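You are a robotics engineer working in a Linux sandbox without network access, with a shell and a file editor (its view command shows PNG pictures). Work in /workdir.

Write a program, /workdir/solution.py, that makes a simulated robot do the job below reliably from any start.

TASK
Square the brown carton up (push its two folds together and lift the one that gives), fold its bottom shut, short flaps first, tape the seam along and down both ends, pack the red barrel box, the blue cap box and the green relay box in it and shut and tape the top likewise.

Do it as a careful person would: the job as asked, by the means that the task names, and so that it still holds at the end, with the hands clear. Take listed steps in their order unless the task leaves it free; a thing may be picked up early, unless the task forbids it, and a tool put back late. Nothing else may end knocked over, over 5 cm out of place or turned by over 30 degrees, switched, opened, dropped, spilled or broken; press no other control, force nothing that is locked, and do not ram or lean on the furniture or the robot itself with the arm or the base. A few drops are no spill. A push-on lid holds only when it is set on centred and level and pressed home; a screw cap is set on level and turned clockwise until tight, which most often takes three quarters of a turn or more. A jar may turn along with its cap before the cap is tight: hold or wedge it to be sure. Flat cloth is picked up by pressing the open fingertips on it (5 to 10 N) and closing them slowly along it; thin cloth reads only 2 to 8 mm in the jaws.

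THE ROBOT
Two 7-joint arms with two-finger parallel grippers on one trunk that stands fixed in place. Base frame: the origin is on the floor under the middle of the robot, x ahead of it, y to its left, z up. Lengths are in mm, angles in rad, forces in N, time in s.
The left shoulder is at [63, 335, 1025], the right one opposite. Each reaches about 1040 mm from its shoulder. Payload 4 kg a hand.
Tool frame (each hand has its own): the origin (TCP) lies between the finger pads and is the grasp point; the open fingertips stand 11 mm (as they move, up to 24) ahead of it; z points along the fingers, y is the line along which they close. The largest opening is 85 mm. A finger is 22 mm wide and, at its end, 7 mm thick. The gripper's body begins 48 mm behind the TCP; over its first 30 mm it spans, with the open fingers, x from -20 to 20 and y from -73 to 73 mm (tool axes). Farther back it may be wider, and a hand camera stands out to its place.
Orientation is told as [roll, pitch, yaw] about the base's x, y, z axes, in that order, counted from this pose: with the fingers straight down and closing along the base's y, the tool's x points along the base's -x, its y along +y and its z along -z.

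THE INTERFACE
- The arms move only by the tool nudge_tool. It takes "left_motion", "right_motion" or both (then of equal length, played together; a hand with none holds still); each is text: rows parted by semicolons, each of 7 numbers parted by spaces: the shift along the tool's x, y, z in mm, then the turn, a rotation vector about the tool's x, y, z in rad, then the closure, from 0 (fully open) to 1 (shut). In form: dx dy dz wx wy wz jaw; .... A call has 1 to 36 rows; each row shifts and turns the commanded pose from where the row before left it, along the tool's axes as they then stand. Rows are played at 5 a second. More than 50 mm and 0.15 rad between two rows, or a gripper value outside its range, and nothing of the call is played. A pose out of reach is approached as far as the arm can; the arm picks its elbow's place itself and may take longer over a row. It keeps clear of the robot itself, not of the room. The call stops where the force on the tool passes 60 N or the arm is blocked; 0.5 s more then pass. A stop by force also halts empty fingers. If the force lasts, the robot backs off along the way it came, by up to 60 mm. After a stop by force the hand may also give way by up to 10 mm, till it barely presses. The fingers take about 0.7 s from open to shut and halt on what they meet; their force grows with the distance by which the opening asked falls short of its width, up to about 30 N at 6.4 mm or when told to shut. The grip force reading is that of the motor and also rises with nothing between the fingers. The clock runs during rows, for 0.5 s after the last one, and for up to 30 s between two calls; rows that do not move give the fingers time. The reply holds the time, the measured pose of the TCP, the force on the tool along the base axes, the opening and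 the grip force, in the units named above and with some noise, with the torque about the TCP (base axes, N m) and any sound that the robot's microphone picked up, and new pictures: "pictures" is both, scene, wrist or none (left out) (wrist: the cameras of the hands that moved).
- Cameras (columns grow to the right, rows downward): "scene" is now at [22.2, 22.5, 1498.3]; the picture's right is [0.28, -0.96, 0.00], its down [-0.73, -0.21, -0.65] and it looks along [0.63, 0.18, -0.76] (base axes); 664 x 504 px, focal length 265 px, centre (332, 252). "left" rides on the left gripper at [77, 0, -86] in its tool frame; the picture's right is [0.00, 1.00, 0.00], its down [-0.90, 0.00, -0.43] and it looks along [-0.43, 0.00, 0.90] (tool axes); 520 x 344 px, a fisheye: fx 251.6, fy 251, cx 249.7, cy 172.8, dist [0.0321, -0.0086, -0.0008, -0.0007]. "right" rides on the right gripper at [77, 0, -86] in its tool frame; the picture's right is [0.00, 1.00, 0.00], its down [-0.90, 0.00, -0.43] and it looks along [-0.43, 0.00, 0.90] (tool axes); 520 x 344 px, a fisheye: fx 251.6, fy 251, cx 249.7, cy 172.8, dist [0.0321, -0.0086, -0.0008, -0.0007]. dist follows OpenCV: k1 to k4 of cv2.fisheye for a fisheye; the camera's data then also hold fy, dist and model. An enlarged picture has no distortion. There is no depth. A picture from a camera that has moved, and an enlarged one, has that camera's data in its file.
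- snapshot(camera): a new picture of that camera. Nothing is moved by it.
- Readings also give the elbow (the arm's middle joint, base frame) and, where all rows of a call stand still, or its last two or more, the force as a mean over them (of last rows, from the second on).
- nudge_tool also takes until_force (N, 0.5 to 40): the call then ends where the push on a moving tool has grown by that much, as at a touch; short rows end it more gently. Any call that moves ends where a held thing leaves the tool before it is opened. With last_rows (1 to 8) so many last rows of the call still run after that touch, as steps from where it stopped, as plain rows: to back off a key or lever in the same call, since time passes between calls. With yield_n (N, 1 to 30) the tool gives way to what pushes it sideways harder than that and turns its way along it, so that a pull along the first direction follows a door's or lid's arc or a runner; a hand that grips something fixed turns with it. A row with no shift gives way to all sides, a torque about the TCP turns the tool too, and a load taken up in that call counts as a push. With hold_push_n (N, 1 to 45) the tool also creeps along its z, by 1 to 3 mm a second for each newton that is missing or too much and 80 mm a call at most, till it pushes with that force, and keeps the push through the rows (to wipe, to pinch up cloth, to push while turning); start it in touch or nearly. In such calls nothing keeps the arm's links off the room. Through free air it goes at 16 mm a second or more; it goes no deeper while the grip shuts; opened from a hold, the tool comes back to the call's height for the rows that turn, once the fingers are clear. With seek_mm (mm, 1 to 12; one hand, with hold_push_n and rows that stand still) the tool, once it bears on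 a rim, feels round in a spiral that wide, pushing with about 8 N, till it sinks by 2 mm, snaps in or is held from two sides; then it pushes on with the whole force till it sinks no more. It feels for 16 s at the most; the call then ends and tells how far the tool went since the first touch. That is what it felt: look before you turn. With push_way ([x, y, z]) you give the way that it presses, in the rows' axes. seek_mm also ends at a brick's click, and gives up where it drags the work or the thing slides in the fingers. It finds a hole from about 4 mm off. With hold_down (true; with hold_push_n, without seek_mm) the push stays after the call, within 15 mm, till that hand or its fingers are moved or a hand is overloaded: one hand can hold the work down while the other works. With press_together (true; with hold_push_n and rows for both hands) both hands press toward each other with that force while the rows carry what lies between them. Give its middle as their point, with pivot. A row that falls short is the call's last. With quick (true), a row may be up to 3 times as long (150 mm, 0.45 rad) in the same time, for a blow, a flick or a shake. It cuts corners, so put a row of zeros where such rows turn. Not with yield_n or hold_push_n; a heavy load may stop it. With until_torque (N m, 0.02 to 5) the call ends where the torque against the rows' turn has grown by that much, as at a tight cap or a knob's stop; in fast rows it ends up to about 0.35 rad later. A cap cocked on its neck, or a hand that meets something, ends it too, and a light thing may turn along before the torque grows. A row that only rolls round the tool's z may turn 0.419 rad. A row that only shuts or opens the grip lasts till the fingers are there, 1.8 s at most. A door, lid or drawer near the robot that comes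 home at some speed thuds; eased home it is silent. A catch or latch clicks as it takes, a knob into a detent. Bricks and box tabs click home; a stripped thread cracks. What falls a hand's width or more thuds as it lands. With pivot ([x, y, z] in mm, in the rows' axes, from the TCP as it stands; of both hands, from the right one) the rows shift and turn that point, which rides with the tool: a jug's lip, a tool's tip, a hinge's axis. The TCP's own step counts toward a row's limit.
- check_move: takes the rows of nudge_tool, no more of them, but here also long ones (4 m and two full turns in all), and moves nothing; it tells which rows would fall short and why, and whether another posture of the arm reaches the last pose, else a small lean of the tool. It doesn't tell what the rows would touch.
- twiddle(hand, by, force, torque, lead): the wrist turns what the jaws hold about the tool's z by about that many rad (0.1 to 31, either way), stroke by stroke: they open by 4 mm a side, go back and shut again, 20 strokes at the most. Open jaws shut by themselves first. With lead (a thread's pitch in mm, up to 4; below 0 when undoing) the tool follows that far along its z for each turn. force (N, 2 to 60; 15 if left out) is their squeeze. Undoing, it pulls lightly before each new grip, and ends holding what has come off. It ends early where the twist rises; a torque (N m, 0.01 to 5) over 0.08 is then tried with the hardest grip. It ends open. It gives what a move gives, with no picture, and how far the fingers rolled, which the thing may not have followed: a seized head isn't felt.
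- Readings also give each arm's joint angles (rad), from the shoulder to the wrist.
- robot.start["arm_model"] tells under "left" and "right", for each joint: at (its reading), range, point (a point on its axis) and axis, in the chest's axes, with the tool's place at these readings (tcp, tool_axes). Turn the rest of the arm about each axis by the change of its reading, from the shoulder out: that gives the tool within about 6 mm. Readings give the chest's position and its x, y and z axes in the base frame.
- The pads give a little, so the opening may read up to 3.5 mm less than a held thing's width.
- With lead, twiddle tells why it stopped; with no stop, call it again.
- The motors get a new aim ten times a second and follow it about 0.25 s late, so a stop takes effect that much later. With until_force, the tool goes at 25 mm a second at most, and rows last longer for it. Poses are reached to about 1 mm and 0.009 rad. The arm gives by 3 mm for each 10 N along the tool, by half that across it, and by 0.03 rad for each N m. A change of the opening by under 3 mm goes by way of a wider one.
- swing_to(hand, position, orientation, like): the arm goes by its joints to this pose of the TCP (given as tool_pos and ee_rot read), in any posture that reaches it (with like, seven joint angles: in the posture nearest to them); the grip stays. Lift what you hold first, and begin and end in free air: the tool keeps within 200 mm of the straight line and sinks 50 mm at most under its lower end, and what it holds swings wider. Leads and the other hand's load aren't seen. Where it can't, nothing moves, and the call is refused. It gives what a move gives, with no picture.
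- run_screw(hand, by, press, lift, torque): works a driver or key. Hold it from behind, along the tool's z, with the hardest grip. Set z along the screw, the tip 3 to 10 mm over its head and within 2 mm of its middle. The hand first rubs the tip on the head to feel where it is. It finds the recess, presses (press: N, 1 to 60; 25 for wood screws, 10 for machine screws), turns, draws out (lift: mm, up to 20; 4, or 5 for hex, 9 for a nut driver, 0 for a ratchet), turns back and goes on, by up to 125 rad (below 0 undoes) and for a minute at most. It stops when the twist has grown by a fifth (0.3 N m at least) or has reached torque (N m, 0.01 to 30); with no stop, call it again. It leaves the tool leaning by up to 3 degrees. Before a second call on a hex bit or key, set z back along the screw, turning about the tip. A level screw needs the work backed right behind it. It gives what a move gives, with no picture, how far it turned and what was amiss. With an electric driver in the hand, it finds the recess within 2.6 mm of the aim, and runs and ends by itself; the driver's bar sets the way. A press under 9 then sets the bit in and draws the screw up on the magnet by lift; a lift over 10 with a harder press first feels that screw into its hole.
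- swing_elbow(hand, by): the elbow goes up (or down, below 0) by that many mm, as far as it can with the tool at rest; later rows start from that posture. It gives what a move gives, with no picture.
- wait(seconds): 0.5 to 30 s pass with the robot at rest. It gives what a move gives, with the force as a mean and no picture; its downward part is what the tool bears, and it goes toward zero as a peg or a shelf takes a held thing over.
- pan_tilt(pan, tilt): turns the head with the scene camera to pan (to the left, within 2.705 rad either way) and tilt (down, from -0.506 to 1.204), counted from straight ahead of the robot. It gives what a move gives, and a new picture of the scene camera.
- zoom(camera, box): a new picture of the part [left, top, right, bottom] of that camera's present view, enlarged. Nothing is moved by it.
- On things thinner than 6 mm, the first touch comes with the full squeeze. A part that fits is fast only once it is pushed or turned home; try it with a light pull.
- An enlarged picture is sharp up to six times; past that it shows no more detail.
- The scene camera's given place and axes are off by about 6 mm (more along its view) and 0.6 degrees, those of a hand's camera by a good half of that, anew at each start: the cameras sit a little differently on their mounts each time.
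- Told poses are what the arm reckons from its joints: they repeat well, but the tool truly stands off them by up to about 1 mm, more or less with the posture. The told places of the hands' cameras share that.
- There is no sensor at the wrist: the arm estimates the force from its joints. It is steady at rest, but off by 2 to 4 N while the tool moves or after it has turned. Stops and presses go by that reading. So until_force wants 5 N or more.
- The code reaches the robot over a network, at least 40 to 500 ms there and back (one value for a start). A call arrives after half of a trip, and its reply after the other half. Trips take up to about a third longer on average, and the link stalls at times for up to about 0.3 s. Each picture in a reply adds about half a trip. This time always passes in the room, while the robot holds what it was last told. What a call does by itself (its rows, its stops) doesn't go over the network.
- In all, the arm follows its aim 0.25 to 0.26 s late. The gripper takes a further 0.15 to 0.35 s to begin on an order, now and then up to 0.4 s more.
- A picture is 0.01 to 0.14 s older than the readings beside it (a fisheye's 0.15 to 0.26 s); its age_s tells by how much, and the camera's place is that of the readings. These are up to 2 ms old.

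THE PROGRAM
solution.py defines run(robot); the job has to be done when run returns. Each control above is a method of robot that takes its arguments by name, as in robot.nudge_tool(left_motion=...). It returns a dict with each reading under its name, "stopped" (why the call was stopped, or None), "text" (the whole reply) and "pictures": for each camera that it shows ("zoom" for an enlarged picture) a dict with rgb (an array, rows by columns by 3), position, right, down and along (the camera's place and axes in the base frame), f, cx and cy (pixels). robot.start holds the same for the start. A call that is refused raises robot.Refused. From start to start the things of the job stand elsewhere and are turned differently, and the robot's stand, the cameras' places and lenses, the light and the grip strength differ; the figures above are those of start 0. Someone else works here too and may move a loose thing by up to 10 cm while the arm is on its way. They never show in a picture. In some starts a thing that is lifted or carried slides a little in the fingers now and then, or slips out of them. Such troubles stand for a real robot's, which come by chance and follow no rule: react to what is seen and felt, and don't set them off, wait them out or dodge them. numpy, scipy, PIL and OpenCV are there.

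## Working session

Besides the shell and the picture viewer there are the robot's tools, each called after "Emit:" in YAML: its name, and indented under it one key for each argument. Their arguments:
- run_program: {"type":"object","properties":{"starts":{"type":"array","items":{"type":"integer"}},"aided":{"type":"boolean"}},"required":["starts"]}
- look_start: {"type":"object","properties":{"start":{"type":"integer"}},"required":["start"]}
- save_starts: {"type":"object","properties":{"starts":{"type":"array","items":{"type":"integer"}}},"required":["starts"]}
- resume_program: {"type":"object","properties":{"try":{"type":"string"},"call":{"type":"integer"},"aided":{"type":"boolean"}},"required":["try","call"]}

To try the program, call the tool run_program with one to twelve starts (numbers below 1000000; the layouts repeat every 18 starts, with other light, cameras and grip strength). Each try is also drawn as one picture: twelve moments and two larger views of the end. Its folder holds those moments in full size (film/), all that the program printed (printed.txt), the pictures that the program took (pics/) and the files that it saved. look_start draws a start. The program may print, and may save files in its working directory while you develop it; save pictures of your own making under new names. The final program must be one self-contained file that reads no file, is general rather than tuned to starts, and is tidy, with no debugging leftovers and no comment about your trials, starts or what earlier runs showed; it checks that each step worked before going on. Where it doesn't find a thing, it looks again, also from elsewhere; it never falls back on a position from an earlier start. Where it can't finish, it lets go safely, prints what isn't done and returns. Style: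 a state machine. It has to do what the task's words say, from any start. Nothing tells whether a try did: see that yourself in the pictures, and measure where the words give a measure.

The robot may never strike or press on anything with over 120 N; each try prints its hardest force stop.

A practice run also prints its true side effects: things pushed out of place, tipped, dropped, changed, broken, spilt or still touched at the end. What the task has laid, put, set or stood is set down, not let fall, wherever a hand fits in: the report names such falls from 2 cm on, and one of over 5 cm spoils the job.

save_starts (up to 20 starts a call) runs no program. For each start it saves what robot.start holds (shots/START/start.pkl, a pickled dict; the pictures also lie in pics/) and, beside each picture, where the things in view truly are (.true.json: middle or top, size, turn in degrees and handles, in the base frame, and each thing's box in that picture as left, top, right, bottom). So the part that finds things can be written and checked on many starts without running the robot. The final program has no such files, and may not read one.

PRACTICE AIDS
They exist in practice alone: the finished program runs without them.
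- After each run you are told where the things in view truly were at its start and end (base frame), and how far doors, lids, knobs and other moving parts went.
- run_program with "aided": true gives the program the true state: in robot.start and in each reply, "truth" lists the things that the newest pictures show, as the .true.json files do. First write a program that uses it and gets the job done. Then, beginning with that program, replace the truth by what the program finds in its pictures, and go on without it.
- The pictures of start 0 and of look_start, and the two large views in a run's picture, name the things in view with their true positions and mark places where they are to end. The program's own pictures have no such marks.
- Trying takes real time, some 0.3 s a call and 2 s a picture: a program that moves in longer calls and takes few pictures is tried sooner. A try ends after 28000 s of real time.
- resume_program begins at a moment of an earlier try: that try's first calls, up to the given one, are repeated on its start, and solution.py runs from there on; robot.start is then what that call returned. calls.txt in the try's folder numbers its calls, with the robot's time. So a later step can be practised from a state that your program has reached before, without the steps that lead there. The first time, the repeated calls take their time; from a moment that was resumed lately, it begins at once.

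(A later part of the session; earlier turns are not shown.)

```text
truly, at the start (base frame, mm): brown carton middle [626.0, -5.0, 742.0], turned -75.0 degrees; red barrel box middle [527.0, 199.0, 755.0], turned -140.0 degrees; brown carton inside top [586.0, -16.0, 818.0], turned -75.0 degrees; blue cap box middle [683.0, 193.0, 758.0], turned 76.0 degrees; green relay box middle [681.0, 364.0, 756.0], turned 117.0 degrees; brown carton back bottom flap middle [583.0, -172.0, 751.0], turned to 0.0 degrees (shut 90.0, open 0.0); brown carton front bottom flap middle [543.0, -28.0, 742.0], turned to 0.0 degrees (shut 90.0, open 0.0); brown carton left bottom flap middle [537.0, 7.0, 748.0], turned to 0.0 degrees (shut 90.0, open 0.0); brown carton back wall middle [666.0, -149.0, 751.0], turned to 178.0 degrees (shut 90.0, open 0.0); brown carton left wall middle [617.0, 29.0, 748.0], turned to 2.0 degrees (shut 90.0, open 0.0); brown carton left top flap middle [696.0, 51.0, 748.0], turned to 0.0 degrees (shut 90.0, open 0.0); brown carton back top flap middle [749.0, -126.0, 751.0], turned to 0.0 degrees (shut 90.0, open 0.0); brown carton front top flap middle [709.0, 18.0, 742.0], turned to 0.0 degrees (shut 90.0, open 0.0)
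truly, at the end (base frame, mm): brown carton middle [582.0, -12.0, 864.0], turned 176.0 degrees; red barrel box middle [527.0, 199.0, 755.0], turned -140.0 degrees; brown carton inside top [576.0, -89.0, 906.0], turned 176.0 degrees; blue cap box middle [683.0, 193.0, 758.0], turned 76.0 degrees; green relay box middle [681.0, 364.0, 756.0], turned 117.0 degrees; brown carton back bottom flap middle [571.0, -127.0, 912.0], turned to 90.3 degrees (shut 90.0, open 0.0); brown carton back wall middle [568.0, -165.0, 864.0], turned to 91.1 degrees (shut 90.0, open 0.0); brown carton right bottom flap middle [501.0, -84.0, 904.0], turned to 96.1 degrees (shut 90.0, open 0.0); brown carton right wall middle [463.0, -81.0, 864.0], turned to 88.9 degrees (shut 90.0, open 0.0); brown carton front bottom flap middle [579.0, -50.0, 912.0], turned to 90.4 degrees (shut 90.0, open 0.0); brown carton left bottom flap middle [649.0, -93.0, 908.0], turned to 90.5 degrees (shut 90.0, open 0.0); brown carton back top flap middle [568.0, -165.0, 778.0], turned to 0.5 degrees (shut 90.0, open 0.0); brown carton right top flap middle [463.0, -81.0, 782.0], turned to 0.0 degrees (shut 90.0, open 0.0); red tape gun middle [662.0, -381.0, 769.0], turned 10.0 degrees; brown carton left wall middle [687.0, -97.0, 864.0], turned to 88.9 degrees (shut 90.0, open 0.0)
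truly, parts that move: brown carton back bottom flap turns from 90 (shut) to 0 (open) degrees: 0 at the start, -0.3 to 90.6 on the way, 90.3 at the end; brown carton front bottom flap turns from 90 (shut) to 0 (open) degrees: 0 at the start, 0 to 90.5 on the way, 90.4 at the end; brown carton left bottom flap turns from 90 (shut) to 0 (open) degrees: 0 at the start, -0.3 to 141.9 on the way, 90.5 at the end; brown carton back wall turns from 90 (shut) to 0 (open) degrees: 178 at the start, 45 to 178 on the way, 91.1 at the end; brown carton left wall turns from 90 (shut) to 0 (open) degrees: 2 at the start, 2 to 135 on the way, 88.9 at the end; brown carton left top flap turns from 90 (shut) to 0 (open) degrees: 0 at the start, 0 to 0 on the way, 0 at the end; brown carton back top flap turns from 90 (shut) to 0 (open) degrees: 0 at the start, -0.3 to 2.8 on the way, 0.5 at the end; brown carton front top flap turns from 90 (shut) to 0 (open) degrees: 0 at the start, -1.7 to 1.2 on the way, 1.2 at the end
inspect_tape: the bottom is not wholly taped
inspect_tape: the bottom is not wholly taped
inspect_tape: the bottom is not wholly taped
inspect_tape: the bottom is not wholly taped
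inspect_tape: the bottom is not wholly taped
inspect_tape: the bottom is not wholly taped
inspect_tape: the bottom is not wholly taped
Not done: tape the bottom, pack the red box, pack the blue box, pack the green box, fold the top shut, tape the top

start 4007: the program ran to its end; ended at 1202 s after 483 calls; force stops 0; side effects: none; picture: runs/093_start4007/film.png
truly, at the start (base frame, mm): brown carton middle [575.0, 83.0, 742.0], turned -88.0 degrees; red barrel box middle [414.0, 363.0, 755.0], turned 124.0 degrees; brown carton inside top [533.0, 82.0, 818.0], turned -88.0 degrees; blue cap box middle [538.0, 273.0, 758.0], turned -45.0 degrees; green relay box middle [631.0, 391.0, 756.0], turned 80.0 degrees; brown carton back bottom flap middle [493.0, -69.0, 751.0], turned to 0.0 degrees (shut 90.0, open 0.0); brown carton front bottom flap middle [489.0, 81.0, 742.0], turned to 0.0 degrees (shut 90.0, open 0.0); brown carton left bottom flap middle [492.0, 116.0, 748.0], turned to 0.0 degrees (shut 90.0, open 0.0); brown carton back wall middle [580.0, -67.0, 751.0], turned to 178.0 degrees (shut 90.0, open 0.0); brown carton left wall middle [574.0, 118.0, 748.0], turned to 2.0 degrees (shut 90.0, open 0.0); brown carton back top flap middle [666.0, -64.0, 751.0], turned to 0.0 degrees (shut 90.0, open 0.0); brown carton front top flap middle [662.0, 86.0, 742.0], turned to 0.0 degrees (shut 90.0, open 0.0); brown carton left top flap middle [657.0, 121.0, 748.0], turned to 0.0 degrees (shut 90.0, open 0.0)
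truly, at the end (base frame, mm): brown carton middle [465.0, 31.0, 790.0], turned 7.0 degrees; red barrel box middle [396.0, -51.0, 762.0], turned -82.0 degrees; brown carton inside top [474.0, -45.0, 748.0], turned 7.0 degrees; blue cap box middle [553.0, -34.0, 765.0], turned -84.0 degrees; green relay box middle [474.0, -44.0, 760.0], turned -83.0 degrees; red tape gun middle [562.0, -331.0, 769.0], turned 10.0 degrees; brown carton back top flap middle [479.0, -84.0, 838.0], turned to 90.2 degrees (shut 90.0, open 0.0); brown carton back wall middle [484.0, -121.0, 790.0], turned to 89.9 degrees (shut 90.0, open 0.0); brown carton left top flap middle [401.0, -54.0, 834.0], turned to 90.0 degrees (shut 90.0, open 0.0); wide-bore barrel middle [550.0, -560.0, 752.0], turned -90.0 degrees; brown carton right top flap middle [547.0, -36.0, 834.0], turned to 90.0 degrees (shut 90.0, open 0.0); brown carton left wall middle [363.0, -59.0, 790.0], turned to 90.1 degrees (shut 90.0, open 0.0); brown carton front top flap middle [470.0, -7.0, 838.0], turned to 90.3 degrees (shut 90.0, open 0.0); brown carton back bottom flap middle [479.0, -84.0, 742.0], turned to 90.1 degrees (shut 90.0, open 0.0); wide-bore barrel middle [480.0, -630.0, 752.0], turned -10.0 degrees
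truly, parts that move: brown carton back bottom flap turns from 90 (shut) to 0 (open) degrees: 0 at the start, 0 to 90.5 on the way, 90.1 at the end; brown carton front bottom flap turns from 90 (shut) to 0 (open) degrees: 0 at the start, 0 to 90.5 on the way, 90.1 at the end; brown carton left bottom flap turns from 90 (shut) to 0 (open) degrees: 0 at the start, 0 to 153.4 on the way, 89.7 at the end; brown carton back wall turns from 90 (shut) to 0 (open) degrees: 178 at the start, 45 to 178 on the way, 89.9 at the end; brown carton left wall turns from 90 (shut) to 0 (open) degrees: 2 at the start, 2 to 135 on the way, 90.1 at the end; brown carton back top flap turns from 90 (shut) to 0 (open) degrees: 0 at the start, -1.5 to 90.3 on the way, 90.2 at the end; brown carton front top flap turns from 90 (shut) to 0 (open) degrees: 0 at the start, -2.2 to 90.3 on the way, 90.3 at the end; brown carton left top flap turns from 90 (shut) to 0 (open) degrees: 0 at the start, 0 to 126.6 on the way, 90 at the end

start 4008: the program ran to its end; ended at 1263 s after 496 calls; force stops 0; side effects: none; picture: runs/093_start4008/film.png
truly, at the start (base frame, mm): brown carton middle [543.0, -37.0, 742.0], turned -82.0 degrees; red barrel box middle [487.0, 283.0, 755.0], turned 91.0 degrees; brown carton inside top [502.0, -43.0, 818.0], turned -82.0 degrees; blue cap box middle [634.0, 300.0, 758.0], turned -160.0 degrees; green relay box middle [591.0, 153.0, 756.0], turned -147.0 degrees; brown carton back wall middle [563.0, -186.0, 751.0], turned to 178.0 degrees (shut 90.0, open 0.0); brown carton back bottom flap middle [478.0, -197.0, 751.0], turned to 0.0 degrees (shut 90.0, open 0.0); brown carton back top flap middle [649.0, -174.0,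 751.0], turned to 0.0 degrees (shut 90.0, open 0.0); brown carton front bottom flap middle [458.0, -49.0, 742.0], turned to 0.0 degrees (shut 90.0, open 0.0); brown carton left wall middle [539.0, -3.0, 748.0], turned to 2.0 degrees (shut 90.0, open 0.0); brown carton left bottom flap middle [457.0, -13.0, 748.0], turned to 0.0 degrees (shut 90.0, open 0.0); brown carton front top flap middle [629.0, -26.0, 742.0], turned to 0.0 degrees (shut 90.0, open 0.0); brown carton left top flap middle [620.0, 8.0, 748.0], turned to 0.0 degrees (shut 90.0, open 0.0); red tape gun middle [559.0, -431.0, 769.0], turned 10.0 degrees; leaflet middle [915.0, -80.0, 873.0], turned -88.0 degrees
truly, at the end (base frame, mm): brown carton middle [465.0, -10.0, 790.0], turned 6.0 degrees; red barrel box middle [396.0, -93.0, 762.0], turned -82.0 degrees; brown carton inside top [474.0, -86.0, 748.0], turned 6.0 degrees; blue cap box middle [553.0, -76.0, 765.0], turned 95.0 degrees; green relay box middle [474.0, -85.0, 760.0], turned 96.0 degrees; brown carton back top flap middle [478.0, -125.0, 838.0], turned to 90.2 degrees (shut 90.0, open 0.0); brown carton back wall middle [482.0, -163.0, 790.0], turned to 90.1 degrees (shut 90.0, open 0.0); brown carton left top flap middle [400.0, -95.0, 834.0], turned to 90.0 degrees (shut 90.0, open 0.0); red tape gun middle [562.0, -431.0, 769.0], turned 9.0 degrees; brown carton right top flap middle [547.0, -78.0, 834.0], turned to 90.0 degrees (shut 90.0, open 0.0); brown carton front top flap middle [469.0, -48.0, 838.0], turned to 90.3 degrees (shut 90.0, open 0.0); brown carton left wall middle [362.0, -99.0, 790.0], turned to 89.9 degrees (shut 90.0, open 0.0); brown carton back bottom flap middle [478.0, -125.0, 742.0], turned to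 90.0 degrees (shut 90.0, open 0.0); brown carton left bottom flap middle [400.0, -95.0, 745.0], turned to 89.7 degrees (shut 90.0, open 0.0); brown carton right wall middle [585.0, -74.0, 790.0], turned to 89.9 degrees (shut 90.0, open 0.0)
truly, parts that move: brown carton back wall turns from 90 (shut) to 0 (open) degrees: 178 at the start, 45 to 178 on the way, 90.1 at the end; brown carton back bottom flap turns from 90 (shut) to 0 (open) degrees: 0 at the start, -0.2 to 90.4 on the way, 90 at the end; brown carton back top flap turns from 90 (shut) to 0 (open) degrees: 0 at the start, -0.8 to 90.3 on the way, 90.2 at the end; brown carton front bottom flap turns from 90 (shut) to 0 (open) degrees: 0 at the start, -0.3 to 90.4 on the way, 90 at the end; brown carton left wall turns from 90 (shut) to 0 (open) degrees: 2 at the start, 2 to 135 on the way, 89.9 at the end; brown carton left bottom flap turns from 90 (shut) to 0 (open) degrees: 0 at the start, 0 to 148.3 on the way, 89.7 at the end; brown carton front top flap turns from 90 (shut) to 0 (open) degrees: 0 at the start, -1.7 to 90.3 on the way, 90.3 at the end; brown carton left top flap turns from 90 (shut) to 0 (open) degrees: 0 at the start, 0 to 127.1 on the way, 90 at the end
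take_box: the red box has moved

start 4009: the program ran to its end; ended at 1111 s after 479 calls; force stops 0; side effects: none; picture: runs/093_start4009/film.png
truly, at the start (base frame, mm): brown carton middle [537.0, -40.0, 742.0], turned -83.0 degrees; red barrel box middle [618.0, 138.0, 755.0], turned 4.0 degrees; brown carton inside top [495.0, -45.0, 818.0], turned -83.0 degrees; blue cap box middle [691.0, 259.0, 758.0], turned 36.0 degrees; green relay box middle [572.0, 396.0, 756.0], turned 120.0 degrees; brown carton back wall middle [557.0, -188.0, 751.0], turned to 178.0 degrees (shut 90.0, open 0.0); brown carton back bottom flap middle [471.0, -200.0, 751.0], turned to 0.0 degrees (shut 90.0, open 0.0); brown carton left wall middle [533.0, -5.0, 748.0], turned to 2.0 degrees (shut 90.0, open 0.0); brown carton back top flap middle [642.0, -177.0, 751.0], turned to 0.0 degrees (shut 90.0, open 0.0); brown carton front bottom flap middle [452.0, -51.0, 742.0], turned to 0.0 degrees (shut 90.0, open 0.0); brown carton left bottom flap middle [451.0, -16.0, 748.0], turned to 0.0 degrees (shut 90.0, open 0.0); brown carton front top flap middle [623.0, -29.0, 742.0], turned to 0.0 degrees (shut 90.0, open 0.0); brown carton left top flap middle [614.0, 6.0, 748.0], turned to 0.0 degrees (shut 90.0, open 0.0); red tape gun middle [559.0, -381.0, 769.0], turned 10.0 degrees; leaflet middle [867.0, -10.0, 873.0], turned -92.0 degrees
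truly, at the end (base frame, mm): brown carton middle [464.0, -9.0, 790.0], turned 7.0 degrees; red barrel box middle [396.0, -92.0, 762.0], turned -82.0 degrees; brown carton inside top [473.0, -85.0, 748.0], turned 7.0 degrees; blue cap box middle [553.0, -75.0, 765.0], turned -85.0 degrees; green relay box middle [474.0, -83.0, 760.0], turned -83.0 degrees; brown carton back top flap middle [478.0, -123.0, 838.0], turned to 90.2 degrees (shut 90.0, open 0.0); red tape gun middle [558.0, -380.0, 769.0], turned 10.0 degrees; brown carton back wall middle [483.0, -161.0, 790.0], turned to 90.6 degrees (shut 90.0, open 0.0); brown carton left top flap middle [400.0, -93.0, 834.0], turned to 90.0 degrees (shut 90.0, open 0.0); brown carton right top flap middle [547.0, -77.0, 834.0], turned to 90.0 degrees (shut 90.0, open 0.0); brown carton front top flap middle [468.0, -47.0, 838.0], turned to 90.3 degrees (shut 90.0, open 0.0); brown carton left wall middle [362.0, -98.0, 790.0], turned to 89.4 degrees (shut 90.0, open 0.0); brown carton back bottom flap middle [478.0, -123.0, 742.0], turned to 90.1 degrees (shut 90.0, open 0.0); brown carton left bottom flap middle [400.0, -93.0, 745.0], turned to 89.8 degrees (shut 90.0, open 0.0); brown carton right wall middle [584.0, -72.0, 790.0], turned to 89.4 degrees (shut 90.0, open 0.0); wide-bore barrel middle [550.0, -610.0, 752.0], turned -90.0 degrees
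truly, parts that move: brown carton back wall turns from 90 (shut) to 0 (open) degrees: 178 at the start, 45 to 178 on the way, 90.6 at the end; brown carton back bottom flap turns from 90 (shut) to 0 (open) degrees: 0 at the start, -0.5 to 90.4 on the way, 90.1 at the end; brown carton left wall turns from 90 (shut) to 0 (open) degrees: 2 at the start, 2 to 135 on the way, 89.4 at the end; brown carton back top flap turns from 90 (shut) to 0 (open) degrees: 0 at the start, -1.7 to 90.4 on the way, 90.2 at the end; brown carton front bottom flap turns from 90 (shut) to 0 (open) degrees: 0 at the start, 0 to 90.5 on the way, 90.1 at the end; brown carton left bottom flap turns from 90 (shut) to 0 (open) degrees: 0 at the start, 0 to 149 on the way, 89.8 at the end; brown carton front top flap turns from 90 (shut) to 0 (open) degrees: 0 at the start, -2.9 to 90.4 on the way, 90.3 at the end; brown carton left top flap turns from 90 (shut) to 0 (open) degrees: 0 at the start, 0 to 127.6 on the way, 90 at the end

start 4010: the program ran to its end; ended at 1211 s after 501 calls; force stops 0; side effects: none; picture: runs/093_start4010/film.png
truly, at the start (base frame, mm): brown carton middle [458.0, -50.0, 742.0], turned -99.0 degrees; red barrel box middle [501.0, 179.0, 755.0], turned 8.0 degrees; brown carton inside top [417.0, -44.0, 818.0], turned -99.0 degrees; blue cap box middle [470.0, 330.0, 758.0], turned 57.0 degrees; green relay box middle [652.0, 195.0, 756.0], turned 164.0 degrees; brown carton back top flap middle [520.0, -212.0, 751.0], turned to 0.0 degrees (shut 90.0, open 0.0); brown carton front top flap middle [544.0, -64.0, 742.0], turned to 0.0 degrees (shut 90.0, open 0.0); brown carton left top flap middle [545.0, -29.0, 748.0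], turned to 0.0 degrees (shut 90.0, open 0.0); brown carton back wall middle [435.0, -198.0, 751.0], turned to 178.0 degrees (shut 90.0, open 0.0); brown carton left wall middle [464.0, -16.0, 748.0], turned to 2.0 degrees (shut 90.0, open 0.0); leaflet middle [772.0, -105.0, 873.0], turned -86.0 degrees; brown carton back bottom flap middle [349.0, -185.0, 751.0], turned to 0.0 degrees (shut 90.0, open 0.0); brown carton front bottom flap middle [373.0, -37.0, 742.0], turned to 0.0 degrees (shut 90.0, open 0.0); brown carton left bottom flap middle [383.0, -3.0, 748.0], turned to 0.0 degrees (shut 90.0, open 0.0); red tape gun middle [459.0, -431.0, 769.0], turned 10.0 degrees
truly, at the end (base frame, mm): brown carton middle [346.0, -14.0, 790.0], turned 23.0 degrees; red barrel box middle [302.0, -115.0, 762.0], turned -65.0 degrees; brown carton inside top [375.0, -85.0, 748.0], turned 23.0 degrees; blue cap box middle [447.0, -52.0, 765.0], turned -68.0 degrees; green relay box middle [375.0, -86.0, 760.0], turned 113.0 degrees; red tape gun middle [462.0, -427.0, 769.0], turned 10.0 degrees; brown carton back top flap middle [388.0, -122.0, 838.0], turned to 90.2 degrees (shut 90.0, open 0.0); brown carton back wall middle [403.0, -157.0, 790.0], turned to 89.1 degrees (shut 90.0, open 0.0); brown carton left top flap middle [307.0, -115.0, 834.0], turned to 90.0 degrees (shut 90.0, open 0.0); brown carton right top flap middle [442.0, -57.0, 834.0], turned to 90.0 degrees (shut 90.0, open 0.0); brown carton front top flap middle [361.0, -49.0, 838.0], turned to 90.3 degrees (shut 90.0, open 0.0); brown carton left wall middle [271.0, -129.0, 790.0], turned to 90.9 degrees (shut 90.0, open 0.0); brown carton back bottom flap middle [388.0, -122.0, 742.0], turned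 to 90.1 degrees (shut 90.0, open 0.0); brown carton right wall middle [478.0, -43.0, 790.0], turned to 90.9 degrees (shut 90.0, open 0.0); brown carton left bottom flap middle [307.0, -115.0, 745.0], turned to 89.8 degrees (shut 90.0, open 0.0)
truly, parts that move: brown carton back top flap turns from 90 (shut) to 0 (open) degrees: 0 at the start, -1 to 90.3 on the way, 90.2 at the end; brown carton front top flap turns from 90 (shut) to 0 (open) degrees: 0 at the start, -2.3 to 90.4 on the way, 90.3 at the end; brown carton left top flap turns from 90 (shut) to 0 (open) degrees: 0 at the start, 0 to 127.8 on the way, 90 at the end; brown carton back wall turns from 90 (shut) to 0 (open) degrees: 178 at the start, 45 to 178 on the way, 89.1 at the end; brown carton left wall turns from 90 (shut) to 0 (open) degrees: 2 at the start, 2 to 135 on the way, 90.9 at the end; brown carton back bottom flap turns from 90 (shut) to 0 (open) degrees: 0 at the start, -0.2 to 90.6 on the way, 90.1 at the end; brown carton front bottom flap turns from 90 (shut) to 0 (open) degrees: 0 at the start, -0.1 to 90.6 on the way, 90.1 at the end; brown carton left bottom flap turns from 90 (shut) to 0 (open) degrees: 0 at the start, -0.3 to 145 on the way, 89.8 at the end

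start 4011: the program ran to its end; ended at 1153 s after 486 calls; force stops 0; side effects: none; picture: runs/093_start4011/film.png
truly, at the start (base frame, mm): red barrel box middle [504.0, 275.0, 755.0], turned -138.0 degrees; brown carton inside top [539.0, 47.0, 818.0], turned -104.0 degrees; blue cap box middle [727.0, 192.0, 758.0], turned -81.0 degrees; green relay box middle [621.0, 336.0, 756.0], turned 100.0 degrees; brown carton back bottom flap middle [460.0, -87.0, 751.0], turned to 0.0 degrees (shut 90.0, open 0.0); brown carton front bottom flap middle [496.0, 58.0, 742.0], turned to 0.0 degrees (shut 90.0, open 0.0); brown carton left bottom flap middle [509.0, 91.0, 748.0], turned to 0.0 degrees (shut 90.0, open 0.0); brown carton back wall middle [543.0, -108.0, 751.0], turned to 178.0 degrees (shut 90.0, open 0.0); brown carton left wall middle [589.0, 71.0, 748.0], turned to 2.0 degrees (shut 90.0, open 0.0); brown carton back top flap middle [627.0, -130.0, 751.0], turned to 0.0 degrees (shut 90.0, open 0.0); brown carton left top flap middle [669.0, 51.0, 748.0], turned to 0.0 degrees (shut 90.0, open 0.0); brown carton front top flap middle [664.0, 16.0, 742.0], turned to 0.0 degrees (shut 90.0, open 0.0)
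truly, at the end (base frame, mm): brown carton middle [469.0, -7.0, 790.0], turned 7.0 degrees; red barrel box middle [398.0, -92.0, 762.0], turned 99.0 degrees; brown carton inside top [478.0, -83.0, 748.0], turned 7.0 degrees; blue cap box middle [555.0, -70.0, 765.0], turned 97.0 degrees; green relay box middle [476.0, -84.0, 760.0], turned -82.0 degrees; brown carton back top flap middle [479.0, -122.0, 838.0], turned to 90.2 degrees (shut 90.0, open 0.0); brown carton back wall middle [483.0, -160.0, 790.0], turned to 88.5 degrees (shut 90.0, open 0.0); brown carton left top flap middle [403.0, -93.0, 834.0], turned to 90.0 degrees (shut 90.0, open 0.0); red tape gun middle [560.0, -430.0, 769.0], turned 10.0 degrees; brown carton right top flap middle [549.0, -73.0, 834.0], turned to 90.0 degrees (shut 90.0, open 0.0); brown carton left wall middle [365.0, -97.0, 790.0], turned to 91.5 degrees (shut 90.0, open 0.0); brown carton front top flap middle [473.0, -45.0, 838.0], turned to 90.3 degrees (shut 90.0, open 0.0); brown carton back bottom flap middle [479.0, -122.0, 742.0], turned to 90.0 degrees (shut 90.0, open 0.0); brown carton left bottom flap middle [403.0, -93.0, 745.0], turned to 89.7 degrees (shut 90.0, open 0.0); brown carton right wall middle [587.0, -70.0, 790.0], turned to 91.5 degrees (shut 90.0, open 0.0)
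truly, parts that move: brown carton back bottom flap turns from 90 (shut) to 0 (open) degrees: 0 at the start, -0.4 to 90.4 on the way, 90 at the end; brown carton front bottom flap turns from 90 (shut) to 0 (open) degrees: 0 at the start, 0 to 90.4 on the way, 90 at the end; brown carton left bottom flap turns from 90 (shut) to 0 (open) degrees: 0 at the start, -0.2 to 147 on the way, 89.7 at the end; brown carton back wall turns from 90 (shut) to 0 (open) degrees: 178 at the start, 45 to 178 on the way, 88.5 at the end; brown carton left wall turns from 90 (shut) to 0 (open) degrees: 2 at the start, 2 to 135 on the way, 91.5 at the end; brown carton back top flap turns from 90 (shut) to 0 (open) degrees: 0 at the start, -1.6 to 90.3 on the way, 90.2 at the end; brown carton left top flap turns from 90 (shut) to 0 (open) degrees: 0 at the start, 0 to 126 on the way, 90 at the end; brown carton front top flap turns from 90 (shut) to 0 (open) degrees: 0 at the start, -2 to 90.3 on the way, 90.3 at the end
```

```bash
cd /workdir && ls && ls runs | tail -15 && ls runs/093_start4006 && cat runs/093_start4006/printed.txt && ls runs/093_start4006/pics | head -100
```

```text
bak
dev
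pics
runs
shots
solution.py
src
start0
090_start2016
091_start2016
092_start2030
093_start4000
093_start4001
093_start4002
093_start4003
093_start4004
093_start4005
093_start4006
093_start4007
093_start4008
093_start4009
093_start4010
093_start4011
calls.txt
film
film.png
pics
printed.txt
solution.py
inspect_tape: the bottom is not wholly taped
inspect_tape: the bottom is not wholly taped
inspect_tape: the bottom is not wholly taped
inspect_tape: the bottom is not wholly taped
inspect_tape: the bottom is not wholly taped
inspect_tape: the bottom is not wholly taped
inspect_tape: the bottom is not wholly taped
Not done: tape the bottom, pack the red box, pack the blue box, pack the green box, fold the top shut, tape the top
000_left.json
000_left.png
000_right.json
000_right.png
000_scene.json
000_scene.png
007_scene.json
007_scene.png
008_zoom.json
008_zoom.png
009_zoom.json
009_zoom.png
015_zoom.json
015_zoom.png
016_zoom.json
016_zoom.png
020_zoom.json
020_zoom.png
021_zoom.json
021_zoom.png
025_zoom.json
025_zoom.png
026_zoom.json
026_zoom.png
032_zoom.json
032_zoom.png
033_scene.json
033_scene.png
034_zoom.json
034_zoom.png
035_zoom.json
035_zoom.png
036_zoom.json
036_zoom.png
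037_scene.json
037_scene.png
038_zoom.json
038_zoom.png
039_zoom.json
039_zoom.png
040_scene.json
040_scene.png
041_zoom.json
041_zoom.png
042_zoom.json
042_zoom.png
043_scene.json
043_scene.png
044_zoom.json
044_zoom.png
045_zoom.json
045_zoom.png
046_zoom.json
046_zoom.png
054_zoom.json
054_zoom.png
068_zoom.json
068_zoom.png
069_zoom.json
069_zoom.png
077_zoom.json
077_zoom.png
085_zoom.json
085_zoom.png
119_zoom.json
119_zoom.png
120_zoom.json
120_zoom.png
127_zoom.json
127_zoom.png
139_zoom.json
139_zoom.png
140_zoom.json
140_zoom.png
147_zoom.json
147_zoom.png
160_zoom.json
160_zoom.png
161_zoom.json
161_zoom.png
162_zoom.json
162_zoom.png
169_zoom.json
169_zoom.png
178_zoom.json
178_zoom.png
185_zoom.json
185_zoom.png
197_zoom.json
197_zoom.png
198_zoom.json
198_zoom.png
199_zoom.json
199_zoom.png
200_zoom.json
200_zoom.png
205_zoom.json
205_zoom.png
208_zoom.json
208_zoom.png
```

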